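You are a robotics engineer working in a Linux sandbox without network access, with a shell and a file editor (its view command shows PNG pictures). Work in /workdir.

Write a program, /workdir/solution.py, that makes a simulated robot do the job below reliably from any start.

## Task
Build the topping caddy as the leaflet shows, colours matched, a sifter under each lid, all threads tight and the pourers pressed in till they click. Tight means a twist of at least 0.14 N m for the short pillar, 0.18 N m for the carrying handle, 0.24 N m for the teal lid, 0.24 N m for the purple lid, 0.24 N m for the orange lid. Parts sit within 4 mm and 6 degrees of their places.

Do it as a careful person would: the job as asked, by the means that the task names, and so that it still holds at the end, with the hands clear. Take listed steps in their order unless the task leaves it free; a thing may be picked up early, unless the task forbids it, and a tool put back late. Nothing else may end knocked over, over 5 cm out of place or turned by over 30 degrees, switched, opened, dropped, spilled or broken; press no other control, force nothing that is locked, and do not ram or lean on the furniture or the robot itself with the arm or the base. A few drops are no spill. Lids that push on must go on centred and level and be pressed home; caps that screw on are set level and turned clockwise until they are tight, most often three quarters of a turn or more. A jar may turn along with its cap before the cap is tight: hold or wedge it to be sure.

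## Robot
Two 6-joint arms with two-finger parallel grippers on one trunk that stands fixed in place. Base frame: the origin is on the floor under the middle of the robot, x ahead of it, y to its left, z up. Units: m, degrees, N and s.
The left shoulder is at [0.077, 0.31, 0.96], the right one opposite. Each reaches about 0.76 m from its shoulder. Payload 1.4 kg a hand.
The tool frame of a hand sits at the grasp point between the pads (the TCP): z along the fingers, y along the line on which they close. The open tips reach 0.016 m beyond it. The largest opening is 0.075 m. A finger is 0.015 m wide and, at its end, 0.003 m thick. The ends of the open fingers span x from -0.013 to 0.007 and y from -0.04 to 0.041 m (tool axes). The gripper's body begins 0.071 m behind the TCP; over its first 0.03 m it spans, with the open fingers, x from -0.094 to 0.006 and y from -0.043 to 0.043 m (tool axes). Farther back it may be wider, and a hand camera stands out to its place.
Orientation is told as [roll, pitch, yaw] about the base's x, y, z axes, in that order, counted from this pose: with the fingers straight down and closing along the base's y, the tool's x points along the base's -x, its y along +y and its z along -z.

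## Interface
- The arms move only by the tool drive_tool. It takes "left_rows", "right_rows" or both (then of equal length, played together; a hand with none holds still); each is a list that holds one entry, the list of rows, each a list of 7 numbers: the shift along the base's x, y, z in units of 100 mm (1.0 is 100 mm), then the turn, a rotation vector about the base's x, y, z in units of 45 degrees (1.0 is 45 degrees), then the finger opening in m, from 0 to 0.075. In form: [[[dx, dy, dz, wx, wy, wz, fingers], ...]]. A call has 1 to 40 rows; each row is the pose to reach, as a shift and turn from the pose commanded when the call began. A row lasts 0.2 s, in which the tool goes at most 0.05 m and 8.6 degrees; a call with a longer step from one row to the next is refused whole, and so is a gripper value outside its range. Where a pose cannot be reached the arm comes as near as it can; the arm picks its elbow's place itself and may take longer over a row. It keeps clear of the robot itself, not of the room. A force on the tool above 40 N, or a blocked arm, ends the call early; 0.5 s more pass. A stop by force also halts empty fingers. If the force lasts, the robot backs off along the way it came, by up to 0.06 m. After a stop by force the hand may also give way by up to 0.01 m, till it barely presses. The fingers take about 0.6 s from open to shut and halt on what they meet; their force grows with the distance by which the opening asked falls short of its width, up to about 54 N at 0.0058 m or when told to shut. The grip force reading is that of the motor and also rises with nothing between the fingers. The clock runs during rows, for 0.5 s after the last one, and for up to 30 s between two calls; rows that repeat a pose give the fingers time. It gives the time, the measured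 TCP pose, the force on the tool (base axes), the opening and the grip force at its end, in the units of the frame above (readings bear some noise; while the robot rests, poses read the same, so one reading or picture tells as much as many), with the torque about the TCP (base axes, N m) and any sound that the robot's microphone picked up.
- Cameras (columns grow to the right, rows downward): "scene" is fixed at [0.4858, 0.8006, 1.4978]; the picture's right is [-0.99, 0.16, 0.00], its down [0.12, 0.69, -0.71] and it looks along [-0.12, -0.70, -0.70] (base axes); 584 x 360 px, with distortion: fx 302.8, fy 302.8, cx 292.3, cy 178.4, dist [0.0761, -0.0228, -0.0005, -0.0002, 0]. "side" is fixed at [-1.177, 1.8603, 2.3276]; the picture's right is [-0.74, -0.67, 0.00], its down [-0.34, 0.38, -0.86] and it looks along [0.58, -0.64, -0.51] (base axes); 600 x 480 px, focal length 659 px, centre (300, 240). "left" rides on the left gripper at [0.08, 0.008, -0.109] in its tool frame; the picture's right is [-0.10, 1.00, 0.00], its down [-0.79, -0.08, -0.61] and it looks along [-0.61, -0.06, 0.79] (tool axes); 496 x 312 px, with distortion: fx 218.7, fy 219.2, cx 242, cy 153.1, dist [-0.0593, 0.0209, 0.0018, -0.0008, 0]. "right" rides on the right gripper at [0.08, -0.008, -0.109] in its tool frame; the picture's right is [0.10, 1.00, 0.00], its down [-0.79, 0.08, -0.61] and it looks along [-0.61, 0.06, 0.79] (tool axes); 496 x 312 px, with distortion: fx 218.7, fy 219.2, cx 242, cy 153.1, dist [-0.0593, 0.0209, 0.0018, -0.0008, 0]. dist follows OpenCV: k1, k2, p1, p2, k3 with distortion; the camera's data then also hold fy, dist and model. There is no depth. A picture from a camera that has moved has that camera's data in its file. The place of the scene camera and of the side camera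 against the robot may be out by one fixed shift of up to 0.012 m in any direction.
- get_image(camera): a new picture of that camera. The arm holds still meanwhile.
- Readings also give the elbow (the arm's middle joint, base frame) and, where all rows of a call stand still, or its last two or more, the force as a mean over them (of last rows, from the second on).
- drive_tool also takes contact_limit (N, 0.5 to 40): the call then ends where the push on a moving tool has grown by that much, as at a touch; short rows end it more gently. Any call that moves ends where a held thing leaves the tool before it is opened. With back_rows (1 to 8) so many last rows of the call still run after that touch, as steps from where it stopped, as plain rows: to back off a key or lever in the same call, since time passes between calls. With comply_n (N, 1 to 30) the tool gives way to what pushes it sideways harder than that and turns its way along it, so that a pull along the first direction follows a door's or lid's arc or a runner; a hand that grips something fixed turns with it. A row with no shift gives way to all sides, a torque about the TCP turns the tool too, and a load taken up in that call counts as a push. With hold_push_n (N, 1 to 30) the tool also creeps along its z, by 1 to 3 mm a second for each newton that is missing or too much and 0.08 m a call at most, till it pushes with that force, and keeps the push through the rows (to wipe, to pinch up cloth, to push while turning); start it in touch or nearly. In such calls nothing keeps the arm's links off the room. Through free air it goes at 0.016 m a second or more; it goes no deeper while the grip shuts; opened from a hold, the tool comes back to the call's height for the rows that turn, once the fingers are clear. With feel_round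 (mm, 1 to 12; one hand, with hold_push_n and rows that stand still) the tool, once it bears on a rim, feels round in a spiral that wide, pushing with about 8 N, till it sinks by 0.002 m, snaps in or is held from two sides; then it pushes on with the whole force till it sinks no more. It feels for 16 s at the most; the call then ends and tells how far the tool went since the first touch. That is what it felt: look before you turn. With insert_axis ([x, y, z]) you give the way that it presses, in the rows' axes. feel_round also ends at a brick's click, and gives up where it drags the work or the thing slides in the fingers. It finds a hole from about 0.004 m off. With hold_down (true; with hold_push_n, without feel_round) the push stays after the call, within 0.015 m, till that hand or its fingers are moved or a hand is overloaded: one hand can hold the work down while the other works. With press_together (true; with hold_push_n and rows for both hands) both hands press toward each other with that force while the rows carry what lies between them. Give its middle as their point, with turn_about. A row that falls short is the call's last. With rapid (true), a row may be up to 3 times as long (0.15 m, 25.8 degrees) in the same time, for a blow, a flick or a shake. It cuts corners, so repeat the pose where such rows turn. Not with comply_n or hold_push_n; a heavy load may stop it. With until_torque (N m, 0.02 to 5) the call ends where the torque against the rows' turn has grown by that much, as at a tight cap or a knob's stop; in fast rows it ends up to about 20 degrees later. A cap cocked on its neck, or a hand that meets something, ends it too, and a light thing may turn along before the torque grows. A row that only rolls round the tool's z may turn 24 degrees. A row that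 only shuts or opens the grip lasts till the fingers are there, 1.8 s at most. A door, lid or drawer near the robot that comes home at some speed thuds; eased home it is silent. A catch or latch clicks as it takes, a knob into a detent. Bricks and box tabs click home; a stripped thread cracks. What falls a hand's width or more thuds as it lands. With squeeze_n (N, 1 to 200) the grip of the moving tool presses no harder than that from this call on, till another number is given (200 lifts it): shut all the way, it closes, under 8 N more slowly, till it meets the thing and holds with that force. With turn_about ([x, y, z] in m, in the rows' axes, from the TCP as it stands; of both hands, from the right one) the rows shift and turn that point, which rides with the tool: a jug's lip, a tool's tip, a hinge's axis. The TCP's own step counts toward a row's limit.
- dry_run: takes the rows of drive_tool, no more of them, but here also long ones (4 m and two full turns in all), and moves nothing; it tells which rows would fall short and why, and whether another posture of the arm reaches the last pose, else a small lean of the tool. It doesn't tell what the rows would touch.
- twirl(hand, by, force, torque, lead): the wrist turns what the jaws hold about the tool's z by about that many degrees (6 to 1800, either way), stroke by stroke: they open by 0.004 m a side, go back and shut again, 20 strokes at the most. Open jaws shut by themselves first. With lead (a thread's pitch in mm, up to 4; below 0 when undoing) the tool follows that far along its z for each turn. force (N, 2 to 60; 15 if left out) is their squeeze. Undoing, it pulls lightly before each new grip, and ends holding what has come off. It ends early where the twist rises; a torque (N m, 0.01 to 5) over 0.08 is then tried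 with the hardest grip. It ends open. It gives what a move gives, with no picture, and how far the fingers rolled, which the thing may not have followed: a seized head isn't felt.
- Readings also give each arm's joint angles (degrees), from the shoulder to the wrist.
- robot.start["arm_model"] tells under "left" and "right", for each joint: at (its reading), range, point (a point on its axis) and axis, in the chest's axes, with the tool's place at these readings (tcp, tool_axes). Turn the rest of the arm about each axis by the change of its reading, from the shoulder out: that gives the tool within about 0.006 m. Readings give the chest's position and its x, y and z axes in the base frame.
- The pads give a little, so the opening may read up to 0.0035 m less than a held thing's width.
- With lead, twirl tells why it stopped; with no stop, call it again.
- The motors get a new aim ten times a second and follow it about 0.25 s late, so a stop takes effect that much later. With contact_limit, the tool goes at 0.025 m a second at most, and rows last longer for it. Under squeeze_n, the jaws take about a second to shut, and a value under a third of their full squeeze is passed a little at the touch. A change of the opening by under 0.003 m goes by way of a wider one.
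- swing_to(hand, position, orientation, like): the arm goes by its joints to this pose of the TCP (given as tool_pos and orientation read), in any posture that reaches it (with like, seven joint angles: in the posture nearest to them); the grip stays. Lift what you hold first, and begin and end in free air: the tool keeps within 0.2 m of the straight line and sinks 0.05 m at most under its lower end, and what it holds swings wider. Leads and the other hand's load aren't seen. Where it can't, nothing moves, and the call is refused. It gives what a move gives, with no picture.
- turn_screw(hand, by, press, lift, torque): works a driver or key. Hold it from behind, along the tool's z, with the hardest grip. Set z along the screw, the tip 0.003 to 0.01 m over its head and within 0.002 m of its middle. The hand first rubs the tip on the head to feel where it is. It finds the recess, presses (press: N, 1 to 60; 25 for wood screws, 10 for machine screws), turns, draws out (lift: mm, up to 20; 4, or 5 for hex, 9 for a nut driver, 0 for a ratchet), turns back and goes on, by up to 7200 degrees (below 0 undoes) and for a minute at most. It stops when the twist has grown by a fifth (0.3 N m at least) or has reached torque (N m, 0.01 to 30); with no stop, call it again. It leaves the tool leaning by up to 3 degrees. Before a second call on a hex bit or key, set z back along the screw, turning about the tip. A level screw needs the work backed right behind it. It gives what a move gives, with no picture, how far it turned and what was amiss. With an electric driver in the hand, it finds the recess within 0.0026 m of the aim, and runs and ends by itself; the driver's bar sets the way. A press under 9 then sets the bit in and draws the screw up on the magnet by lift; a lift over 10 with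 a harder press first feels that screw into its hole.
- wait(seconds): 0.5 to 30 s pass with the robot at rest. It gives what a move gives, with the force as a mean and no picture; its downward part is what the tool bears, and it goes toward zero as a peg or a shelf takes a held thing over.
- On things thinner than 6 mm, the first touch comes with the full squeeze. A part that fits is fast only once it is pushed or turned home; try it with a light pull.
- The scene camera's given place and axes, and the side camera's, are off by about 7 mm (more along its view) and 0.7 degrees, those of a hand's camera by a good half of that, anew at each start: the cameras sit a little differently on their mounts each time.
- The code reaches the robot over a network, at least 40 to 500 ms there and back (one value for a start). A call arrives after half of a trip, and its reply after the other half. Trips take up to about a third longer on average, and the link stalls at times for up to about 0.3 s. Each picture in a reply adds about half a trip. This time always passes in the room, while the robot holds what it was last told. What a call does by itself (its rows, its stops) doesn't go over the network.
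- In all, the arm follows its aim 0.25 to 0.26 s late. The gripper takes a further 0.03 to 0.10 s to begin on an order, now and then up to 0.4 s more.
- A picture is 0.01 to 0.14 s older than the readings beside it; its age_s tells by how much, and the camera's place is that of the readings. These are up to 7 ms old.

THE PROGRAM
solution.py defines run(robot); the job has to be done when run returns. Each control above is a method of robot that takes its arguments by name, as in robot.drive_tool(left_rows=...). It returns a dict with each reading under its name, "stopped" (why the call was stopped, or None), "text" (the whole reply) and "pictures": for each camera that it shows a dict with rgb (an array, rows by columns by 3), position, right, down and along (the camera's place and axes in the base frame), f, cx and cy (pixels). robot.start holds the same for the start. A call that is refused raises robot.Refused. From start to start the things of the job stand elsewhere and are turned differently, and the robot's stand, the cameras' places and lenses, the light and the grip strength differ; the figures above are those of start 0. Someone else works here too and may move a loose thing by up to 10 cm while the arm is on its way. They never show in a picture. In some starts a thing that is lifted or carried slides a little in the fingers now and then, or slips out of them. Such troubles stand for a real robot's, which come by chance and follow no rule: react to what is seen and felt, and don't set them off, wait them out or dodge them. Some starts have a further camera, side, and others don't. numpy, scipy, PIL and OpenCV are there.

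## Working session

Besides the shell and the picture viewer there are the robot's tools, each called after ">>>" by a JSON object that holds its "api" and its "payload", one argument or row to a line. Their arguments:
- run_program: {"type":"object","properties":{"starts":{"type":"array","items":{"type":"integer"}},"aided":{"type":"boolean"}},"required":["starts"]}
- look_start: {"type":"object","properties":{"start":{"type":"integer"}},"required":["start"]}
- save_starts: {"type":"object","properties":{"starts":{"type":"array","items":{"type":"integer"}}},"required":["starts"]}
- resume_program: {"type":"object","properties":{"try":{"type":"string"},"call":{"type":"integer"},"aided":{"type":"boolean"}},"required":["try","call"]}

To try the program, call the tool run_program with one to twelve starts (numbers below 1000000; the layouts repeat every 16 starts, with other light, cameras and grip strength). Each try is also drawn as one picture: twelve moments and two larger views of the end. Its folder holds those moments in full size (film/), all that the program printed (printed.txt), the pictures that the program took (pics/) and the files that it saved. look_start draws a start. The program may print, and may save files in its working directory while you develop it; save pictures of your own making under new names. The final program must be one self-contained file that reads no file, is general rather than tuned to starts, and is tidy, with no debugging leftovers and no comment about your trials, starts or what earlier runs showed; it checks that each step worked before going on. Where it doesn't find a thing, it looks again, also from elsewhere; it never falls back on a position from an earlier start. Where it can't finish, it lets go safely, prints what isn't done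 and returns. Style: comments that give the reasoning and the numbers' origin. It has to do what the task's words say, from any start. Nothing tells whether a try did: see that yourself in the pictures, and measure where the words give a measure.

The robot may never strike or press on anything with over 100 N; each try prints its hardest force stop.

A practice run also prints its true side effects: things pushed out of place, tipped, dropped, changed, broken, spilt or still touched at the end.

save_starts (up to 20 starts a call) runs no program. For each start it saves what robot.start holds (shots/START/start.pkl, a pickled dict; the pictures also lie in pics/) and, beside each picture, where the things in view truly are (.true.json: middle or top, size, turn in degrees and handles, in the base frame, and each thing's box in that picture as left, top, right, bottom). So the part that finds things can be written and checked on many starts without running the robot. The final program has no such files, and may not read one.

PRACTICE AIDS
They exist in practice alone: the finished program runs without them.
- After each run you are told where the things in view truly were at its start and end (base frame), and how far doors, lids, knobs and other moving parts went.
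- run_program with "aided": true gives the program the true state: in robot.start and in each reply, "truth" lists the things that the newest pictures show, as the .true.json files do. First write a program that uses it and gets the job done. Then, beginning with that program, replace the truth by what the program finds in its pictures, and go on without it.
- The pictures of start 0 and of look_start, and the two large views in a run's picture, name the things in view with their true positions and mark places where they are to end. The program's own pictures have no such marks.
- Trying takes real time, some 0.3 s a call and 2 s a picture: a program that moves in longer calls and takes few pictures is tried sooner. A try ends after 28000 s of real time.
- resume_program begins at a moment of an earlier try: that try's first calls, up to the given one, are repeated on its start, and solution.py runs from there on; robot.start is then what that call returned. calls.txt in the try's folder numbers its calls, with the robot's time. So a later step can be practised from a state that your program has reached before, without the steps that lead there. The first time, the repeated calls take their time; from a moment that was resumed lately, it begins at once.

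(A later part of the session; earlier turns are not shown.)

```bash
cd /workdir; cat src/e_view.py src/f_bench.py
```

```text
# -------------------------------------------------------------------- vision

# Hue (degrees), its tolerance and the least saturation of each paint, after white balance.
PAINTS = {'yellow': (44.5, 7, 0.50), 'red': (5, 9, 0.50), 'green': (97, 25, 0.30), 'orange': (23, 7, 0.58),
          'purple': (292, 25, 0.28), 'teal': (181, 20, 0.32), 'wood': (30, 7, 0.28), 'rim': (30, 9, 0.28)}
HOLE = MATERIALS.index('hole')


def ramp(x, zero, one):
    return np.clip((x - zero) / (one - zero), 0, 1)


def sample(image, uv):
    """Bilinear values of an image at pixel positions of shape (m, n, 2)."""
    pieces = np.array_split(uv.astype(np.float32), uv.shape[1] // 30000 + 1, 1)     # remap's size limit
    return np.hstack([cv2.remap(image, p, None, cv2.INTER_LINEAR, borderMode=cv2.BORDER_REPLICATE) for p in pieces])


class Fit:
    """A model laid on a picture: how it had to be nudged, and how much of its outline agreed."""

    def __init__(self, nudge=None, before=None, after=None, matched=0, shown=0):
        self.nudge, self.before, self.after, self.matched, self.shown = nudge, before, after, matched, shown
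        self.share = matched / max(shown, 1)

    def surprise(self):
        """The nudge, in standard deviations of what was expected."""
        return np.sqrt(self.nudge @ np.linalg.solve(self.before, self.nudge))


class View:
    """One picture, with the means to fit the parts' outlines to it."""

    def __init__(self, picture, camera, whites):
        self.camera = camera
        self.focal = np.array([picture['f'], picture['fy']])
        self.centre = np.array([picture['cx'], picture['cy']])
        self.lens = np.array(picture['dist'], float)
        rgb = picture['rgb'].astype(np.float32)
        self.size = np.array(rgb.shape[1::-1])
        # The bright, pale pixels are mostly the white bench. `whites` gathers them over a camera's pictures.
        value = rgb.max(2)
        pale = (rgb.min(2) > 0.7 * value) & (value > np.percentile(value, 75))
        if pale.mean() > 0.05 or not whites:
            whites.append(np.median(rgb[pale], 0))
        self.rgb = rgb / np.median(whites, 0).astype(np.float32)
        self.soft = cv2.GaussianBlur(self.rgb, (0, 0), 1.2)
        self.hsv = cv2.split(cv2.cvtColor(cv2.GaussianBlur(self.rgb, (0, 0), 0.6), cv2.COLOR_RGB2HSV))
        # How much darker a pixel is than what lies round it, where that is so in every direction.
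        grey = np.log(cv2.GaussianBlur(self.rgb.mean(2), (0, 0), 1.0) + 0.05)
        self.dip = np.min([cv2.morphologyEx(grey, cv2.MORPH_BLACKHAT, k.astype(np.uint8))
                           for k in (np.ones((1, 11)), np.ones((11, 1)), np.eye(9), np.eye(9)[::-1])], 0)
        self.maps = {}

    def likeness(self, material):
        """For each pixel, from 0 to 1, how well it could be that material."""
        if material not in self.maps:
            hue, saturation, value = self.hsv
            if material in PAINTS:
                middle, tolerance, least = PAINTS[material]
                like = ramp(np.abs(wrap(hue - middle, 360)), 1.6 * tolerance, 0.7 * tolerance)
                like *= ramp(saturation, least - 0.12, least) * ramp(value, 0.05, 0.12)
                if material == 'wood':
                    like *= ramp(saturation, 0.68, 0.56)
            elif material == 'steel':
                like = ramp(saturation, 0.5, 0.3) * ramp(value, 0.3, 0.45)
            elif material == 'hole':
                like = ramp(self.dip, 0.01, 0.08) * ramp(cv2.GaussianBlur(saturation, (0, 0), 2), 0.45, 0.3)
            else:
                like = ramp(saturation, 0.4, 0.25) * ramp(value, 0.62, 0.45)
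            self.maps[material] = like.astype(np.float32)
        return self.maps[material]

    def like_at(self, material, uv):
        like = np.zeros(uv.shape[:2], np.float32)
        for m in np.unique(material):
            like[material == m] = sample(self.likeness(MATERIALS[m]), uv[material == m])
        return like

    def pixels(self, P):
        """Where points in the room (..., 3) show, and which of them are in the picture."""
        C = self.camera.world()
        Q = (P - C[:3, 3]) @ C[:3, :3]
        xy = Q[..., :2] / np.maximum(Q[..., 2:], 1e-3)
        r2 = np.minimum((xy ** 2).sum(-1, keepdims=True), 4)
        k1, k2, p1, p2, k3 = self.lens
        gain, tangential = 1 + r2 * (k1 + r2 * (k2 + r2 * k3)), np.array([p2, p1])
        uv = self.centre + self.focal * (xy * (gain + 2 * xy @ tangential[:, None]) + tangential * r2)
        return uv, (Q[..., 2] > 0.02) & (r2[..., 0] < 4) & ((uv > 3) & (uv < self.size - 4)).all(-1)

    def project(self, P):
        """As `pixels`, with the derivatives of the pixels by the points in between."""
        uv, inside = self.pixels(P)
        return uv, np.stack([self.pixels(P + 1e-5 * axis)[0] - uv for axis in (X, Y, Z)], 2) / 1e-5, inside

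    def rays(self, step):
        """A grid of pixels and their directions in the room."""
        uv = np.mgrid[2:self.size[0] - 2:step, 2:self.size[1] - 2:step].reshape(2, -1).T.astype(float)
        xy = cv2.undistortPoints((uv - self.centre)[:, None] / self.focal, np.eye(3), self.lens)[:, 0]
        return uv, unit(np.c_[xy, np.ones(len(xy))]) @ self.camera.world()[:3, :3].T

    def edge_score(self, at, normal, material):
        """From 0 to 1, how well the pixels `at` (n, m, 2) could be the edge of that material (n)."""
        inner, outer = at - 2 * normal, at + 2 * normal
        contrast = np.linalg.norm(sample(self.soft, inner) - sample(self.soft, outer), axis=2)
        score = contrast / (contrast + 0.15) * self.like_at(material, inner)
        if (material == HOLE).any():
            score[material == HOLE] = 3 * sample(self.likeness('hole'), at[material == HOLE])
        return score * ((at > 0) & (at < self.size)).all(2)

    def guesses(self, shape, foot, free, screens):
        """Rough poses, best first, at which a part could stand. `free` tells where there is room for it."""
        eye = self.camera.world()[:3, 3]
        uv, rays = self.rays(5 if shape.radius > 0.1 else 1 if shape is SIFTER else 2)
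        P = eye + rays * (foot + shape.anchor - eye[2]) / np.minimum(rays[:, 2:], -0.2)
        like = self.likeness(shape.material)
        if shape.material == 'steel':       # as pale as the bench, but not as even
            like = like * (cv2.blur(np.abs(cv2.Laplacian(self.soft[..., 1], -1)), (9, 9)) > 0.004)
        keep = (rays[:, 2] < -0.3) & (sample(like if shape is SIFTER else cv2.blur(like, (5, 5)), uv[None])[0] > 0.4)
        keep[keep] = free(P[keep]) & ~hidden(screens, eye, P[keep])
        P = P[keep] - Z * shape.anchor
        if not len(P):
            return []
        score, yaw = (self.probe_scores if shape.probes else self.round_scores)(shape, P)
        found = []
        while len(found) < 4 and score.max() > (0.55 if shape.probes else 0.2):
            i = np.argmax(score)
            found.append(upright(P[i], yaw[i]))
            score[np.linalg.norm(P - P[i], axis=1) < min(0.8 * shape.radius, 0.03)] = 0
        return found

    def probe_scores(self, shape, P):
        """Scores each place by the colours at the shape's probes, for the best of all turns."""
        yaws = np.arange(0, shape.symmetry, 7.5 * DEG)
        score = np.zeros((len(yaws), len(P)))
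        for point, material, wanted in shape.probes:
            uv, inside = self.pixels(P + np.array([rot(Z * a) @ point for a in yaws])[:, None])
            score += inside * (1 - np.abs(wanted - sample(self.likeness(material), uv))) / len(shape.probes)
        return score.max(0), yaws[score.argmax(0)]

    def round_scores(self, shape, P):
        """Scores each place by the outline, which for a round part depends on the distance alone."""
        eye = self.camera.world()[:3, 3]
        far, yaw = np.hypot(*(P - eye)[:, :2].T), np.arctan2(*(P - eye)[:, 1::-1].T)
        score, ring = np.zeros(len(P)), np.round(far / 0.04)
        for r in np.unique(ring):
            i = ring == r
            edges = shape.edges(np.array([-far[i].mean(), 0, eye[2] - P[0, 2]]))
            points, _, outward, material = (a[::len(a) // 36 + 1] for a in edges)
            if not len(points):
                continue
            c, s = np.cos(yaw[i])[:, None], np.sin(yaw[i])[:, None]
            at, beyond = (self.pixels(P[i] + Q[:, None, :1] * (c * X + s * Y) + Q[:, None, 1:2] * (c * Y - s * X)
                                      + Q[:, None, 2:] * Z)[0] for Q in (points, points + 1e-3 * outward))
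            score[i] = self.edge_score(at, unit(beyond - at), material).mean(0)
        return score, yaw

    def outline(self, edges, T, screens):
        """The visible edge samples of a model at pose T: pixels, normals, motion per nudge, materials."""
        P, tangent, outward, material = edges(apply(inverse(T), self.camera.world()[:3, 3]))
        P = apply(T, P)
        uv, slope, keep = self.project(P)
        keep[keep] = ~hidden(screens, self.camera.world()[:3, 3], P[keep])
        along = np.einsum('nij,nj->ni', slope, tangent @ T[:3, :3].T)
        # Samples that crowd closer than 2.5 pixels would only repeat each other.
        density = np.minimum(1, np.linalg.norm(along, axis=1) * EDGE_STEP / 2.5)
        keep &= np.diff(np.floor(np.cumsum(density)), prepend=0) > 0
        P, uv, slope, along, outward = P[keep], uv[keep], slope[keep], unit(along[keep]), outward[keep]
        normal = along[:, ::-1] * [1, -1]
        normal *= np.sign(np.einsum('ni,nij,nj->n', normal, slope, outward @ T[:3, :3].T))[:, None]
        motion = np.concatenate([slope, np.cross((P - T[:3, 3])[:, None], slope)], 2)
        self.points = apply(inverse(T), P), tangent[keep]  # DEV
        return uv, normal, motion, material[keep]

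    def search(self, outline, cov):
        """The likeliest nudge within `cov`, by random trials that close in on the best so far."""
        pick = slice(None, None, len(outline[0]) // 120 + 1)
        uv, normal, motion, material = (a[pick] for a in outline)
        root = np.linalg.cholesky(cov)
        random = np.random.default_rng(0)
        best = np.zeros(6)
        for count, width in ((1500, 1.3), (400, 0.6), (300, 0.35), (200, 0.2), (200, 0.1)):
            trials = best + width * random.normal(size=(count, 6)) * (np.arange(count) > 0)[:, None]
            at = uv[:, None] + np.einsum('nij,mj->nmi', motion @ root, trials)
            score = self.edge_score(at, normal[:, None], material).mean(0)
            best = trials[np.argmax(score - 0.002 * (trials ** 2).sum(1))]
        return root @ best

    def edge_offsets(self, outline, reach):
        """For each sample, how far along its normal the picture's edge lies, and how clear that is."""
        uv, normal, _, material = outline
        s = np.arange(-reach - 2.5, reach + 2.6, 0.5)
        at = uv[:, None] + s[:, None] * normal[:, None]
        along = normal[:, None, ::-1] * [1, -1]
        colours = sum(sample(self.rgb, at + k * along) for k in (-0.8, 0, 0.8)) / 3
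        step = np.linalg.norm(colours[:, 4:] - colours[:, :-4], axis=2)[:, 2:-2]
        like, dots = self.like_at(material, at[:, 1:-9]), material == HOLE
        if dots.any():      # for these it is the darkest place that counts
            dark = -cv2.GaussianBlur(colours[dots].mean(2), (0, 0), 2, sigmaY=0.01)[:, 4:-4]
            step[dots], like[dots] = 0.3 + dark - dark.min(1, keepdims=True), sample(self.likeness('hole'), at[dots, 5:-5])
        before, here, after = step[:, :-2], step[:, 1:-1], step[:, 2:]
        s = s[5:-5]
        clear = (here >= before) & (here > after) & (here > 0.035)
        clear = clear * here / (here + 0.12) * like
        i, k = np.arange(len(uv)), np.argmax(clear * np.exp(-0.5 * (1.3 * s / reach) ** 2), 1)
        peak = 0.5 * (before - after)[i, k] / np.minimum((before - 2 * here + after)[i, k], -1e-6)
        return s[k] + 0.5 * np.clip(peak, -1, 1), clear[i, k]

    def bias(self, T, size):
        """Shading and rounded corners bias any one view. An outline is off by a quarter pixel, and the model
        by 0.3 mm; the distance, which follows from the size in the picture, suffers most."""
        ray = T[:3, 3] - self.camera.world()[:3, 3]
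        across = 0.001 * length(ray)
        scale = (0.3 * MM + across) / size
        cov = np.diag(np.square([across] * 3 + [scale / 2] * 3))
        cov[:3, :3] += np.outer(ray, ray) * scale ** 2
        return cov

    def fit(self, edges, size, T, cov, screens):
        """Lays a model on the picture. T is where it is expected, `cov` how far that may be off."""
        cov = cov + self.bias(T, size)
        outline = self.outline(edges, T, screens)
        if len(outline[0]) < 10:
            return Fit()
        across = np.einsum('ni,nij->nj', outline[1], outline[2])
        d = np.zeros(7)     # the nudge, and a swelling of the whole outline in pixels
        if np.sqrt(((across @ cov) * across).sum(1).mean()) > 1.2:
            d[:6] = self.search(outline, cov)
        prior = np.linalg.inv(np.pad(cov, (0, 1)) + np.diag([0] * 6 + [0.15 ** 2]))
        for reach in (4, 2.5, 2):
            outline = self.outline(edges, nudged(T, d), screens)
            if len(outline[0]) < 10:
                return Fit()
            offset, clear = self.edge_offsets(outline, reach)
            A = np.c_[np.einsum('ni,nij->nj', outline[1], outline[2]), np.ones(len(offset))]
            target = offset + A[:, :6] @ d[:6]
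            for scale in (reach / 2, reach / 3, reach / 4, reach / 4):
                weight = clear / (1 + ((target - A @ d) / scale) ** 2) ** 2 / 0.3 ** 2
                information = prior + (A.T * weight) @ A
                d = np.linalg.solve(information, (A.T * weight) @ target)
        matched = (np.abs(target - A @ d) < 1) & (clear > 0.12)
        if (outline[3] == HOLE).sum() >= 16:    # the dots are sure, while the steel's outline comes and goes
            matched = matched[outline[3] == HOLE]
        return Fit(d[:6], cov, np.linalg.inv(information)[:6, :6], int(matched.sum()), len(matched))


def hidden(screens, eye, P):
    """Which points lie behind one of the screens: (solid, inverse pose, centre, size, margin)."""
    out = np.zeros(len(P), bool)
    ray = P - eye
    for solid, back, centre, size, margin in screens:
        t = np.clip(ray @ (centre - eye) / (ray ** 2).sum(1), 0, 1)
        near = ~out & (((eye + t[:, None] * ray - centre) ** 2).sum(1) < (size + margin) ** 2)
        if near.any():
            out[near] = solid.hides(apply(back, eye), apply(back, P[near]), margin)
    return out



# --------------------------------------------------------------------- bench

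RACK_FLOOR = TABLE + 6 * MM
RACK = Shape('rack', 140, 20, None, 0, [box((-136, 136), (-21, 21), (0, 20))], 180)
LEAFLET = Hull([(x, y, z) for y in (40, 600) for x, z in ((735, 740), (1000, 740), (885, 1040), (1000, 1040))], 100)
LOOSE = spread(25, 0.3, 0.2, 12)    # a part at rest whose place is not known yet


class Bench:
    """What is known of the parts and the arms, kept up to date by looking."""

    def __init__(self, robot):
        self.robot, self.belief = robot, Belief()
        self.arms = self.left, self.right = [Arm(self.belief, side, robot.start) for side in ('left', 'right')]

        def parts(kind, colours, shape, foot=TABLE):
            return {c: Part(self.belief, f'{c} {kind}', shape(c), foot) for c in colours}

        self.base, self.plate = Part(self.belief, 'base', BASE), Part(self.belief, 'plate', PLATE)
        self.pillar, self.handle = Part(self.belief, 'pillar', PILLAR), Part(self.belief, 'handle', HANDLE, RACK_FLOOR)
        self.cruets, self.pourers = parts('cruet', OILS, cruet_shape), parts('pourer', OILS, pourer_shape, RACK_FLOOR)
        self.shakers, self.lids = parts('shaker', SPICES, shaker_shape), parts('lid', SPICES, lid_shape)
        self.sifters = [Part(self.belief, f'sifter {i}', SIFTER) for i in (1, 2, 3)]
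        self.rack = Part(self.belief, 'rack', RACK)
        self.trial = Frame(self.belief, None, pose(), np.zeros(6))
        # Large and clear things come first: once found, they cannot be mistaken for the others.
        self.parts = [self.base, self.plate, *self.cruets.values(), *self.shakers.values(), self.handle,
                      *self.lids.values(), *self.pourers.values(), *self.sifters, self.pillar]

    def other(self, arm):
        return self.right if arm is self.left else self.left

    def things(self):
        return [p for p in self.parts + [self.rack] if p.known]

    def missing(self):
        return [p for p in self.parts if not p.known]

    def covariance(self, frame, other):
        J = frame.relative_jacobian(other)
        return J @ self.belief.cov @ J.T

    def screens(self, arm):
        """All that may hide something from this arm's camera, by its owner."""
        def screen(solid, T, margin):
            return solid, inverse(T), apply(T, solid.centre), solid.size, margin

        screens = {p: [screen(p.shape, p.world(), 0.7 * MM)] for p in self.things()}
        for hand in self.arms:
            margin = (1.5 if hand is arm else 4) * MM
            screens[hand] = [screen(s, hand.world() @ T, margin) for s, T in hand_solids(hand.side, hand.width)
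                             if hand is not arm or s is not CAMERA_HULL]
        return screens

    def snap(self, arm):
        picture = self.robot.get_image(camera=arm.side)['pictures'][arm.side]
        arm.note_picture(picture)
        view = View(picture, arm.camera, arm.whites)
        view.screens = self.screens(arm)
        return view

    def lay_on(self, view, part):
        """Fits a part's outline to the picture, without believing it yet."""
        screens = [s for owner, group in view.screens.items() if owner is not part for s in group]
        return view.fit(part.shape.edges, part.shape.size, part.world(), self.covariance(part, view.camera), screens)

    def believe(self, view, frame, fit):
        self.belief.correct(frame.relative_jacobian(view.camera), fit.before, fit.nudge, fit.after)
        view.screens = self.screens(view.camera.parent)

    def measure_mount(self, arm, view):
        """The fingers are a known shape at a known place, so they tell how the camera sits."""
        edges = finger_edges(arm.width)
        fit = view.fit(lambda eye: edges, 0.1, arm.world(), self.covariance(arm, arm.camera), [])
        if fit.share > 0.6:
            self.believe(view, arm, fit)

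    def measure(self, view, part):
        """True if the part is where it was expected, False if it is not, None if the picture cannot tell."""
        fit = self.lay_on(view, part)
        if fit.share > 0.55 and fit.surprise() < 5 and length(fit.nudge[3:5]) > 1.5 * DEG:
            # The filter is linear: after a large step it must start again from where it has got to.
            self.believe(view, part, Fit(fit.nudge, fit.before, fit.before))
            fit = self.lay_on(view, part)
        self.note('measure', view, part, fit)  # DEV
        if fit.shown < 15:
            return None
        if fit.share > 0.55 and fit.surprise() < 5:
            self.believe(view, part, fit)
            return True
        return False if fit.share < 0.4 or fit.surprise() >= 5 else None

    def free_for(self, part):
        """A test of which places on the bench have room for this part."""
        others = [(p.shape, inverse(p.world())) for p in self.things()
                  if p is not part and p.parent is None and (p is not self.rack or part.foot == TABLE)]

        def free(P):
            ok = (P[:, 0] > 0.27) & (P[:, 0] < 0.88) & (np.abs(P[:, 1]) < 0.7) & (LEAFLET.distance(P) > 0)
            for shape, back in others:
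                ok &= shape.footprint(apply(back, P)) > min(part.shape.radius, 0.08) - 8 * MM
            return ok
        return free

    def find(self, view, part):
        """Searches the whole picture for a part that stands somewhere on the bench."""
        shape, best = part.shape, None
        screens = [s for owner, group in view.screens.items() if owner is not part for s in group]
        turns = (-20 * DEG, 0, 20 * DEG) if shape is PILLAR else (0,)
        for guess in view.guesses(shape, part.foot, self.free_for(part), screens):
            # The guess is a place in the picture, so it is the camera's height and tilt that are in doubt.
            self.trial.put(None, guess, LOOSE)
            cov = self.covariance(self.trial, view.camera)
            ray = unit(guess[:3, 3] + Z * shape.anchor - view.camera.world()[:3, 3])
            H = np.c_[np.eye(3) - np.outer(ray, ray), np.zeros((3, 3))]
            cov -= cov @ H.T @ np.linalg.solve(H @ cov @ H.T + (0.002 + shape.radius / 25) ** 2 * np.eye(3), H @ cov)
            for turn in turns:
                T = turned(guess, guess[:3, 3], Z * turn)
                fit = view.fit(shape.edges, shape.size, T, cov, screens)
                whole = len(view.outline(shape.edges, T, [])[0])
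                self.note('guess', view, part, fit, T)  # DEV
                if (fit.share > (0.88 if shape is SIFTER else 0.7) and fit.matched > max(20, 0 if shape is SIFTER else 0.4 * whole)
                        and (not best or fit.share > best[0].share)):
                    best = fit, T
        if best:
            part.put(None, best[1], LOOSE)
            part.sightings, part.misses = 1, 0
            self.believe_found(view, part, best[0])
        return bool(best)

    def place_rack(self):
        """The rack is fixed, and runs under the four parts that stand in it."""
        racked = [self.handle, *self.pourers.values()]
        if not self.rack.known and all(p.known and p.sightings > 1 for p in racked):
            P = np.array([p.world()[:3, 3] for p in racked])
            run = np.linalg.svd(P - P.mean(0))[2][0]
            self.rack.put(None, upright(np.r_[P.mean(0)[:2], TABLE], np.arctan2(run[1], run[0])), np.zeros(6))
            self.rack.known = True

    def believe_found(self, view, part, fit):
        """The fit began from a narrower guess than the filter's: only what the picture added counts."""
        added = np.linalg.inv(fit.after) - np.linalg.inv(fit.before)
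        before = self.covariance(part, view.camera) + view.bias(part.world(), part.shape.size)
        after = np.linalg.inv(np.linalg.inv(before) + added)
        part.known = True
        self.believe(view, part, Fit(after @ np.linalg.solve(fit.after, fit.nudge), before, after))

    def look(self, arm, first=()):
        """Takes a picture and brings all in it up to date. Gives what `measure` told of each part."""
        view = self.snap(arm)
        if not arm.held and np.trace(self.covariance(arm, arm.camera)[:3, :3]) > (0.3 * MM) ** 2:
            self.measure_mount(arm, view)
        seen = {}
        for part in sorted((p for p in self.parts if p.known), key=lambda p: p in first):
            if view.pixels(part.middle())[1] and length(part.middle() - view.camera.world()[:3, 3]) < 0.5:
                seen[part] = self.measure(view, part)
        for part, verdict in seen.items():
            if verdict is not None:
                part.sightings, part.misses = part.sightings + verdict, 0 if verdict else part.misses + 1
            if part.parent is None and part.misses > min(part.sightings - 1, 2):
                part.known = False      # it was moved, or something else was taken for it
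        for part in self.missing():
            if (part is self.base or self.base.known) and self.find(view, part):
                seen[part] = True
        self.place_rack()
        self.note('look', view, seen)  # DEV
        return seen

    def note(self, *what):  # DEV
        pass  # DEV
```

```bash
cd /workdir; cat src/g_motion.py
```

```text
# -------------------------------------------------------------------- motion

MARGIN = 18 * MM            # kept on free moves: the arm trails its rows and cuts their corners
ROW = 0.2                   # seconds that a row lasts
FAR = 40 * MM               # clearances beyond this are not worked out
SWEEP = np.array([0.5, 0.45, 0.4, 0.25, 0.2, 0.14])     # m that the hand moves per radian of each joint
LINKS = [(1, 2, 0.040), (2, 3, 0.038), (3, 4, 0.042)]   # from joint, to joint, half thickness
SHELF = box((-150, 150), (-500, 500), (700, 915), 100)     # the arms stand on it


class Trouble(Exception):
    """A step did not go as it should."""


def ease(n):
    """n fractions up to 1 that start and end gently."""
    t = np.arange(1, n + 1) / n
    return (t + t * t * (3 - 2 * t)) / 2


def between(A, B, fractions):
    d = difference(B, A)
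    return np.array([nudged(A, d * t) for t in fractions])


class Mover(Bench):
    """Moves the arms by their true poses, round all that is known to be in the way."""

    def call(self, control, **arguments):
        reply = getattr(self.robot, control)(**arguments)
        for arm in self.arms:
            arm.read(reply)
        return reply

    def clearance(self, arm, q, width=None, ignore=(), support=None):
        """For postures q (n, 6), the least distance of arm, hand and load from all else.
        The fingertips may come close to `support`, on which the part that they are to hold stands."""
        T, joints = arm.chain(np.asarray(q))
        groups = [apply(place, solid.skin) for solid, place in hand_solids(arm.side, arm.aim if width is None else width)]
        tips = (0, len(FINGER_HULLS)) if support else ()
        if arm.held and arm.held not in ignore:
            groups.append(apply(arm.held.local, arm.held.shape.skin))
        things = [p for p in self.things() if p not in ignore and p.parent is not arm]
        obstacles = [(p.shape, p.world()) for p in things]
        other = self.other(arm)
        if other not in ignore:
            obstacles += [(solid, other.world() @ place) for solid, place in hand_solids(other.side, other.width)]
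        obstacles += [(SHELF, pose())] + [(LEAFLET, pose())] * (LEAFLET not in ignore)
        # As long as a part is not found, it may stand anywhere.
        floor = max([TABLE] + [p.foot + p.shape.height for p in self.missing()])
        least = np.full(len(T), FAR)
        centres = np.array([apply(place, solid.centre) for solid, place in obstacles])
        sizes = np.array([solid.size for solid, _ in obstacles])
        for k, P in enumerate(groups):
            if k not in tips:
                least = np.minimum(least, (T[:, 2, :3] @ P.T).min(1) + T[:, 2, 3] - floor)
            middle = P.mean(0)
            reach = np.linalg.norm(P - middle, axis=1).max()
            near = np.linalg.norm((T[:, :3, :3] @ middle + T[:, :3, 3])[:, None] - centres, axis=2) - sizes - reach < FAR
            if k in tips and support in things:
                near[:, things.index(support)] = False
            for j in np.flatnonzero(near.any(0)):
                solid, place = obstacles[j]
                i = np.flatnonzero(near[:, j])
                M = inverse(place) @ T[i]
                i, M = (a[solid.distance(M[:, :3, :3] @ middle + M[:, :3, 3]) - reach < least[i]] for a in (i, M))
                if len(i):
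                    Q = P @ M[:, :3, :3].transpose(0, 2, 1) + M[:, None, :3, 3]
                    least[i] = np.minimum(least[i], solid.distance(Q.reshape(-1, 3)).reshape(len(i), -1).min(1))
        balls, radii = link_balls(joints)
        for solid, place in obstacles[:-2]:
            gap = solid.distance(apply(inverse(place), balls.reshape(-1, 3))).reshape(len(T), -1) - radii
            least = np.minimum(least, gap.min(1))
        if other not in ignore:
            theirs = link_balls(other.chain(other.posture())[1])[0]
            mine = np.concatenate([balls, (T @ [-0.044, 0, -0.09, 1])[:, None, :3]], 1)
            least = np.minimum(least, np.linalg.norm(mine[:, :, None] - theirs, axis=3).min((1, 2)) - 0.11)
        return least

    def route(self, arm, goal, ignore, margin):
        """Postures to pass on the way to `goal`: the shortest safe way over some raised and drawn-back ones."""
        ends = np.array([arm.posture(), goal])
        spare = np.minimum(self.clearance(arm, ends, ignore=ignore), margin)
        slack = np.clip(spare / 4, 1.5 * MM, 4 * MM)
        stops = np.array([shifted(T, up * Z - back * unit((T[:3, 3] - arm.shoulder) * [1, 1, 0]))
                          for T in arm.chain(np.vstack([ends, ends.mean(0)]))[0]
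                          for up in (0, 0.03, 0.06, 0.1, 0.15, 0.21, 0.28) for back in (0, 0.04, 0.09, 0.16) if up or back])
        q = arm.solve(stops)
        q = np.vstack([ends, q[arm.room(q) > 2 * DEG]])
        cost = np.linalg.norm((q[:, None] - q) * SWEEP, axis=2)
        cost = cost + 0.02 * (cost > 0)
        checked = set()
        for _ in range(250):
            distance, before = dijkstra(cost, indices=1, return_predecessors=True)
            if np.isinf(distance[0]):
                break
            way = [0]
            while way[-1] != 1:
                way.append(before[way[-1]])
            for a, b in zip(way, way[1:]):
                if (a, b) not in checked:
                    n = int(cost[a, b] / 0.012) + 2
                    along = q[a] + np.linspace(0, 1, n)[:, None] * (q[b] - q[a])
                    # Near its ends a way may be as tight as they are.
                    gone = np.linalg.norm((along[:, None] - ends) * SWEEP, axis=2)
                    need = np.minimum(margin, (spare - slack + 0.06 * gone).min(1))
                    tight = self.clearance(arm, along, ignore=ignore) < need
                    if tight.any():
                        cost[a, b] = cost[b, a] = 0
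                        for node, bad in ((a, tight[0]), (b, tight[-1])):
                            if bad:
                                cost[node], cost[:, node] = 0, 0
                        break
                    checked.add((a, b))
            else:
                return list(q[way])
        return []

    def drive(self, arm, postures, widths=None, wrench=None, **options):
        """Sends true postures as rows. Without a `wrench` to exert the hand is in free air, and its sag is learned."""
        reply = self.send(arm, arm.commands(np.asarray(postures), np.zeros(6) if wrench is None else wrench), widths, **options)
        if wrench is None and not reply['stopped']:
            # A move ends half a millimetre off at random, so only part of a small miss is put down to sag.
            miss = arm.strain()
            arm.sag = arm.sag + miss - 0.5 * np.clip(miss, -0.25 * DEG, 0.25 * DEG)
        return reply

    def glide(self, arm, T, speed=0.06, **options):
        """A straight move to the tool pose T, at about `speed` (m/s)."""
        d = difference(T, arm.world())
        n = int(max(length(d[:3]), 0.12 * length(d[3:])) / (speed * ROW)) + 1
        return self.drive(arm, arm.solve(between(arm.world(), T, np.r_[ease(n), 1])), **options)

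    def settle(self, arm, T, tolerance=1.2 * MM):
        """Brings the tool to T in free air. Friction leaves each move a little short, so it takes a few."""
        for _ in range(3):
            d = difference(T, arm.world())
            self.note('settle', arm, d)  # DEV
            if length(d[:3]) < tolerance and length(d[3:]) < tolerance / 0.1:
                break
            self.glide(arm, T)

    def send(self, arm, commands, widths=None, **options):
        """Sends commanded poses as rows; a step too long for one row is split."""
        rows, last = [], arm.command
        for T, width in zip(commands, np.broadcast_to(arm.aim if widths is None else widths, len(commands))):
            d = difference(T, last)
            n = int(max(length(d[:3]) / 0.048, length(d[3:]) / (8.4 * DEG))) + 1
            rows += [(S, width) for S in between(last, T, np.arange(1, n + 1) / n)]
            last = T
        for i in range(0, len(rows), 40):
            numbers = [[*(difference(T, arm.command) / np.repeat([0.1, 45 * DEG], 3)), width] for T, width in rows[i:i + 40]]
            reply = self.call('drive_tool', **{arm.side + '_rows': [np.round(numbers, 6).tolist()]}, **options)
            arm.command, arm.aim = rows[i:i + 40][-1]
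            self.note('drive', arm, reply)  # DEV
            if reply['stopped']:
                arm.command, arm.sense = arm.reading, np.zeros(6)
                break
            arm.note_way([T for T, _ in rows[i:i + 40]])
        return reply

    def travel(self, arm, T, width=None, ignore=(), shoo=True):
        """A free move to the tool pose T. With `shoo`, an idle other arm that bars the way is parked."""
        goal = arm.solve(T)
        if arm.room(goal) < 0:
            raise Trouble(f'out of the {arm.side} arm\'s reach')
        if width is not None:
            arm.aim = width
        way = self.route(arm, goal, ignore, MARGIN)
        if not way and shoo and not self.other(arm).held:
            self.park(self.other(arm), shoo=False)
            way = self.route(arm, goal, ignore, MARGIN)
        pace = 1 if way else 0.5        # a narrow way is taken slowly
        way = way or self.route(arm, goal, ignore, MARGIN / 2)
        if not way:
            raise Trouble(f'no safe way for the {arm.side} arm')
        postures = []
        for a, b in zip(way, way[1:]):
            d = difference(*arm.chain(np.array([a, b]))[0])
            n = int(max(length(d[:3]) / 0.028, length(d[3:]) / (6 * DEG)) / pace) + 2
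            postures += list(a + ease(n)[:, None] * (b - a))
        reply = self.drive(arm, postures + postures[-1:])
        if reply['stopped']:
            raise Trouble(f'the {arm.side} arm was stopped on its way: {reply["stopped"]}')

    def vantage(self, arm, point, far=0.28, heading=0.0, elevation=55 * DEG, ignore=()):
        """A safe pose with a clear view of a point, as near as may be to the wishes. Headings count from the arm's own."""
        options, costs = [], []
        for d, turn, lean, angle in product((0.16, 0.2, 0.24, 0.28, 0.33, 0.39), np.arange(-90, 91, 15) * DEG,
                                            np.arange(-10, 61, 10) * DEG, (13 * DEG, 20 * DEG)):
            # The camera sees past the fingers from 2 to 30 degrees ahead of the tool's z.
            T = hand_pose(point, arm.bearing(point) + turn, lean)
            options.append(shifted(T, -T[:3, :3] @ (arm.mount[:3, 3] + d * np.array([-np.sin(angle), 0, np.cos(angle)]))))
            costs.append(((d - far) / 0.05) ** 2 + (wrap(turn - heading, np.pi) / 0.35) ** 2 + ((np.pi / 2 - lean - angle - elevation) / 0.2) ** 2)
        options = np.array(options)[np.argsort(costs)]
        q = arm.solve(options)
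        options, q = (a[arm.room(q) > 4 * DEG] for a in (options, q))
        screens = [s for owner, group in self.screens(arm).items() if owner is not arm and owner not in ignore for s in group]
        for i in range(0, len(q), 20):
            for T, gap in zip(options[i:i + 20], self.clearance(arm, q[i:i + 20])):
                if gap > MARGIN + 5 * MM and not hidden(screens, (T @ arm.mount)[:3, 3], point[None])[0]:
                    return T
        raise Trouble(f'the {arm.side} camera cannot get a view')

    def look_at(self, arm, point, *wishes, **more):
        self.travel(arm, self.vantage(arm, np.asarray(point), *wishes, **more))
        return self.look(arm)

    def park(self, arm, shoo=True):
        """Draws a hand back to its own side, above the bench's edge."""
        self.travel(arm, hand_pose([0.29, 0.40 * arm.sign, 0.97], 0.3 * arm.sign, 10 * DEG), shoo=shoo)


def link_balls(joints):
    """An arm's links as rows of balls: their centres (..., n, 3) and radii."""
    t = np.linspace(0, 1, 6)[:, None]
    return (np.concatenate([joints[..., a, None, :] * (1 - t) + joints[..., b, None, :] * t for a, b, _ in LINKS], -2),
            np.repeat([radius for _, _, radius in LINKS], len(t)))
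```

```bash
cd /workdir; cat src/h_skills.py
```

```text
# -------------------------------------------------------------------- skills

# A part is pinched `height` above its foot, with the point of the pads that lies `depth` beyond the TCP.
Grip = namedtuple('Grip', 'height depth width')
GRIPS = {kind: [Grip(*np.array(g) * MM) for g in grips] for kind, grips in {
    'pillar': [(19, 7, 24.5)], 'plate': [(17, 8, 30)], 'handle': [(117, 2, 31.4)],
    'cruet': [(82, 0, 46), (127, 6, 23.2)], 'pourer': [(24, 8, 25.2)], 'shaker': [(68, 0, 46)],
    'sifter': [(17.5, 9, 42)], 'lid': [(14, 6, 51.6)]}.items()}
WEIGHTS = {'pillar': 0.3, 'plate': 1.5, 'handle': 0.4, 'cruet': 1, 'pourer': 0.1, 'shaker': 0.7, 'sifter': 0.1, 'lid': 0.1}
LEANS, TURNS = np.arange(0, 86, 7.5) * DEG, np.arange(-120, 121, 7.5) * DEG
STANDOFF = 45 * MM      # from here the hand's camera sees a part just beyond the fingertips
LIFT, HOVER = 30 * MM, 15 * MM      # a part is raised by this much, and brought this high over its entry
# A thread's drag grows over its last 30 degrees, to about 0.12 N m over the asked twist; then comes a hard stop.
SPARE_TWIST = 0.1       # over the asked twist: the reading holds 0.04 N m of friction and 0.03 of noise
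STOP_TWIST = 0.23       # and this much over it is only read at the stop
PLAY = 14 * MM          # the fingers open this much wider than a part
# Where on the bench the cameras look for parts.
STATIONS = {'left': [(0.50, 0.06), (0.41, 0.22), (0.42, 0.43), (0.60, 0.36)],
            'right': [(0.50, 0.06), (0.42, -0.10), (0.40, -0.30), (0.55, -0.24), (0.68, -0.11), (0.68, -0.29)]}

Hold = namedtuple('Hold', 'arm grip lean heading')


def hold_pose(hold, foot, turn=0.0):
    """The tool pose in which a hand holds an upright part whose foot is at that point."""
    T = hand_pose(foot + Z * hold.grip.height, hold.heading + turn, hold.lean)
    return shifted(T, -hold.grip.depth * T[:3, 2])


def backed_off(T, way=STANDOFF):
    """T drawn back halfway between straight up and along the fingers."""
    return shifted(T, way * unit(Z - T[:3, 2]))


def opening(grip):
    return min(grip.width + PLAY, OPEN)


def strokes(comfort):
    """For each of TURNS, how far the hand can go on clockwise from there."""
    runs = np.zeros(len(TURNS))
    for i in range(1, len(TURNS)):
        runs[i] = (runs[i - 1] + TURNS[i] - TURNS[i - 1]) * (min(comfort[i - 1], comfort[i]) > 0.3)
    return runs


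class Seat(namedtuple('Seat', 'parent at rest entry torque push')):
    """Where a part's foot belongs on its parent. It comes to lie `rest` above that before it is screwed
    or pressed home; `entry` above it, the two are just clear of each other."""

    def world(self, above=0.0):
        return self.parent.world() @ pose(self.at + Z * above)

    def offset(self, part):
        """The part's foot in the seat's frame."""
        return apply(inverse(self.world()), part.world()[:3, 3])


class Worker(Mover):
    """Picks parts up and brings them to their seats."""

    def survey(self):
        """Looks over the bench until each part has been seen from two places."""
        for turn, elevation in ((0, 55), (30, 48), (-30, 60), (50, 40), (-50, 40)):
            for arm in self.arms:
                for x, y in STATIONS[arm.side]:
                    if all(p.known and p.sightings > 1 for p in self.parts):
                        break
                    try:
                        self.look_at(arm, (x, y, TABLE + 0.03), 0.28, turn * DEG, elevation * DEG)
                    except Trouble:
                        continue
                self.park(arm)
            if all(p.known and p.sightings > 1 for p in self.parts):
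                return
        raise Trouble('not found: ' + ', '.join(p.name for p in self.missing()))

    def comfort(self, arm, paths, width, ignore, support):
        """For paths (n, steps, 4, 4): 1 where all along there is room to spare, down to 0 where there is none."""
        q = arm.solve(paths)
        score = np.minimum(arm.room(q).min(1) / (10 * DEG), 1)
        for step in range(paths.shape[1]):
            ok = score > 0
            if ok.any():
                score[ok] = np.minimum(score[ok], self.clearance(arm, q[ok, step], width, ignore, support) / (12 * MM))
        return score

    def holds_at(self, arm, grip, part, foot, rise, support):
        """The comfort of each hold (lean, turn) on a part at `foot` that is to rise or sink by `rise`."""
        T = [hold_pose(Hold(arm, grip, lean, arm.bearing(foot) + turn), foot) for lean in LEANS for turn in TURNS]
        paths = np.array([[S, shifted(S, Z * rise), backed_off(S, STANDOFF / 2), backed_off(S)] for S in T])
        score = self.comfort(arm, paths, opening(grip), [self.other(arm), part], support).reshape(len(LEANS), -1)
        return score - (score > 0) * 0.03 * (TURNS / (60 * DEG)) ** 2

    def plan(self, part, seat):
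        """The best holds, for taking a part and for setting it on its seat. Both have the same lean."""
        best, foot, goal = (0, None, None), part.world()[:3, 3], seat.world()[:3, 3]
        for arm, grip in product(self.arms, GRIPS[part.shape.kind]):
            take = self.holds_at(arm, grip, part, foot, LIFT, self.rack)
            if take.max() <= 0:
                continue
            give = self.holds_at(arm, grip, part, goal, seat.entry + HOVER, seat.parent)
            for i, lean in enumerate(LEANS):
                pairs, runs = np.minimum(take[i][:, None], give[i]), strokes(give[i])
                turn = arm.bearing(goal) + TURNS - (arm.bearing(foot) + TURNS)[:, None]
                if part is self.plate:      # it has to arrive with its holes over the pockets
                    pairs[np.abs(wrap(turn + yaw_of(part.world()) - yaw_of(seat.world()), np.pi)) > 4 * DEG] = 0
                if seat.torque:
                    pairs = pairs * np.minimum(runs / (90 * DEG), 1) ** 0.5
                a, b = np.unravel_index(pairs.argmax(), pairs.shape)
                score = pairs[a, b] * (1 - 0.15 * ((lean - 25 * DEG) / (55 * DEG)) ** 2)
                if score > best[0]:
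                    best = (score, Hold(arm, grip, lean, arm.bearing(foot) + TURNS[a]),
                            Hold(arm, grip, lean, arm.bearing(goal) + TURNS[b]))
        if not best[0]:
            raise Trouble(f'neither arm can take the {part.name} to its place')
        self.note('plan', part, *best)  # DEV
        return best[1:]

    def fingers(self, arm, width, **options):
        """Opens or shuts the fingers without moving the arm."""
        return self.send(arm, [arm.command], width, **options)

    def grasp(self, hold, part):
        """Shuts the hand on a part, which the pads centre and square up between them."""
        arm, grip = hold.arm, hold.grip
        self.fingers(arm, 0.0)
        if not -5 * MM < arm.width - grip.width < 2 * MM:
            raise Trouble(f'the fingers closed to {arm.width / MM:.0f} mm on the {part.name}')

    def take_over(self, hold, part):
        arm, grip = hold.arm, hold.grip
        part.hand_over(arm, np.r_[0.5 * MM, 3 * MM, 0.5 * MM, 2 * DEG, 0.7 * DEG, 2 * DEG])
        axis = part.local[:3, 2]
        J = np.zeros((2, len(self.belief.cov)))
        J[:, part.slot] = lever(axis * grip.height)[1], lever(axis)[1] - np.eye(6)[1]
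        self.belief.observe(J, -np.array([apply(part.local, Z * grip.height)[1], axis[1]]), [0.25 * MM, 0.3 * DEG])
        arm.held = part

    def pick(self, hold, part):
        arm = hold.arm
        self.travel(arm, backed_off(hold_pose(hold, part.world()[:3, 3])), opening(hold.grip))
        if not self.look(arm, [part]).get(part):
            raise Trouble(f'the {part.name} is not where it was')
        T = hold_pose(hold, part.world()[:3, 3])
        self.glide(arm, backed_off(T, 25 * MM))
        self.glide(arm, T, 0.04)
        self.settle(arm, T, 1.6 * MM)
        self.grasp(hold, part)
        self.take_over(hold, part)
        arm.load = WEIGHTS[part.shape.kind]
        self.glide(arm, shifted(arm.world(), Z * LIFT), 0.04)
        self.look(arm, [part])

    def tool_for(self, part, seat, heading):
        """The tool pose that puts the held part at `seat`, turned about its axis to suit the hand's heading."""
        T = seat @ inverse(part.local)
        turn = wrap(heading - heading_of(T))
        if part is self.plate:
            turn -= wrap(turn, np.pi)
        return turned(T, seat[:3, 3], seat[:3, 2] * turn)

    def doubt(self, part, seat):
        """How unsure it is where the part's foot is over its seat: the largest spread, and its heading."""
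        spreads, ways = np.linalg.eigh(self.covariance(part, seat.parent)[:2, :2])
        return np.sqrt(spreads[1]), np.arctan2(ways[1, 1], ways[0, 1])

    def line_up(self, hold, part, seat):
        """Lines the held part up over its seat. A camera tells little along its line of sight, so the
        other hand's camera goes to look across the way that is least sure."""
        arm, watcher = hold.arm, self.other(hold.arm)
        self.belief.loosen(part.slot, np.r_[1 * MM, 0.5 * MM, 1 * MM, 0.3 * DEG, 1.5 * DEG, 0.3 * DEG])
        self.look(arm, [part])
        point = seat.world(seat.entry + 5 * MM)[:3, 3]
        for views in range(3):
            doubt, way = self.doubt(part, seat)
            self.note('doubt', doubt, way)  # DEV
            if views and doubt < 0.45 * MM:
                break
            self.look_at(watcher, point, 0.18, way + np.pi / 2 - watcher.bearing(point), 30 * DEG, ignore=[part])
        self.glide(arm, self.tool_for(part, seat.world(seat.entry + 4 * MM), hold.heading), 0.03)
        self.look(watcher, [part])
        self.settle(arm, self.tool_for(part, seat.world(seat.entry + 4 * MM), hold.heading))

    def insert(self, hold, part, seat):
        """Carries the held part to its seat and lets it down there. If it lands on a rim, it is lifted and aimed anew."""
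        arm, watcher = hold.arm, self.other(hold.arm)
        self.travel(arm, self.tool_for(part, seat.world(seat.entry + HOVER), hold.heading))
        for _ in range(6):
            self.line_up(hold, part, seat)
            self.glide(arm, self.tool_for(part, seat.world(seat.rest - 4 * MM), hold.heading), 0.025, wrench=np.zeros(6))
            self.look(watcher, [part])
            self.note('lowered', arm, part, seat)  # DEV
            if seat.offset(part)[2] < seat.rest + 2 * MM:
                return self.park(watcher)
            self.glide(arm, self.tool_for(part, seat.world(seat.entry + 8 * MM), hold.heading), 0.03)
        raise Trouble(f'the {part.name} does not go in')

    def open_hand(self, hold):
        """Stops pushing, so that the arm will not spring off, and opens the fingers."""
        arm = hold.arm
        arm.load = 0.0
        self.glide(arm, arm.world(), wrench=np.zeros(6))
        self.fingers(arm, opening(hold.grip))

    def wind(self, arm, axis, angle, speed, wrench, **options):
        """Turns the hand about the upright through the point `axis`, at `speed` (rad/s)."""
        n = int(abs(angle) / (speed * ROW)) + 1
        poses = [turned(arm.world(), axis, Z * angle * t) for t in np.r_[np.arange(1, n + 1) / n, 1, 1]]
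        return self.drive(arm, arm.solve(poses), wrench=wrench, **options)

    def twist(self, arm, reply):
        """The torque with which the hand turns its part clockwise."""
        return reply[arm.side + '_ft_torque'][2]

    def stroke(self, hold, part, seat):
        """The hold from which the hand can turn the seated part farthest, and the heading at which it ends."""
        arm, foot = hold.arm, part.world()[:3, 3]
        comfort = self.holds_at(arm, hold.grip, part, foot, 0, seat.parent)
        runs = np.minimum([strokes(row) for row in comfort], 135 * DEG)
        i, k = np.unravel_index(np.argmax(runs - 0.5 * np.abs(LEANS - hold.lean)[:, None] - 0.05 * np.abs(TURNS - runs / 2)), runs.shape)
        start = arm.bearing(foot) + TURNS[k]
        return hold._replace(lean=LEANS[i], heading=start), start - runs[i, k]

    def feel(self, hold, part):
        """The soft arm gives way to a seated part until the pads are centred on it, which tells where its axis is."""
        arm, up = hold.arm, part.world()[:3, 2] * hold.grip.height
        across, way = arm.world()[:3, 1], part.world()[:3, 3] + up - arm.world()[:3, 3]
        self.belief.loosen(self.base.slot, spread(0.5, 0, 0, 0.2))
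        J = across @ (lever(up) @ part.relative_jacobian(arm))[:3]
        self.belief.observe(J[None], np.array([-way @ across]), [0.5 * MM])
        self.note('feel', way @ across)  # DEV

    def regrip(self, hold, part):
        arm = hold.arm
        self.open_hand(hold)
        self.glide(arm, hold_pose(hold, part.world()[:3, 3]), 0.09)
        self.grasp(hold, part)
        self.feel(hold, part)

    def tighten(self, arm, part, seat, end):
        """Turns on in short steps till the thread is at its stop. False if it still runs or the stroke ends."""
        twist, firm, begun = 0.0, 0, heading_of(arm.world())
        while wrap(heading_of(arm.world()) - end) > 0 and wrap(begun - heading_of(arm.world())) < 60 * DEG:
            wrench = np.r_[0, 0, -seat.push, 0, 0, -max(twist, 0)]
            twist = self.twist(arm, self.wind(arm, part.world()[:3, 3], -6 * DEG, 20 * DEG, wrench))
            self.note('twist', arm, part, twist)  # DEV
            firm += twist > seat.torque + SPARE_TWIST
            if twist > seat.torque + STOP_TWIST or firm > 4:
                return True
        return False

    def screw(self, hold, part, seat):
        """Turns the held part clockwise, stroke by stroke, until it is tight."""
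        arm, foot = hold.arm, seat.world()[:3, 3]
        # From here on it is the thread that tells where the part is. It sinks by `rest` on the way.
        part.put(seat.parent, pose(seat.at + Z * seat.rest / 2), spread(0.3, 1, 0.3, 15))
        arm.held = None
        self.feel(hold, part)
        comfort = self.holds_at(arm, hold.grip, part, foot, 0, seat.parent)[np.argmin(np.abs(LEANS - hold.lean))]
        end = hold.heading - strokes(comfort)[np.argmin(np.abs(TURNS + arm.bearing(foot) - hold.heading))]
        next_stroke = self.stroke(hold, part, seat)
        for _ in range(60):
            while wrap(heading_of(arm.world()) - end) > 8 * DEG:
                reply = self.wind(arm, part.world()[:3, 3], wrap(end - heading_of(arm.world())), 30 * DEG,
                                  np.r_[0, 0, -1.5, 0, 0, 0], until_torque=0.2)
                self.note('stroke', arm, part)  # DEV
                self.feel(hold, part)
                if not reply['stopped']:
                    break
                if self.tighten(arm, part, seat, end):
                    return hold
            hold, end = next_stroke
            self.regrip(hold, part)
        raise Trouble(f'the {part.name} does not get tight')

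    def leave(self, hold, part, seat):
        """Lets go of a seated part, draws back and looks at it."""
        arm = hold.arm
        if arm.held:
            part.hand_over(seat.parent, spread(0.7, 0.7, 1, 2))
            arm.held = None
        self.open_hand(hold)
        self.belief.loosen(self.base.slot, spread(1.5, 0, 0, 1))
        self.glide(arm, backed_off(arm.world()))
        return self.look(arm, [part]).get(part)
```

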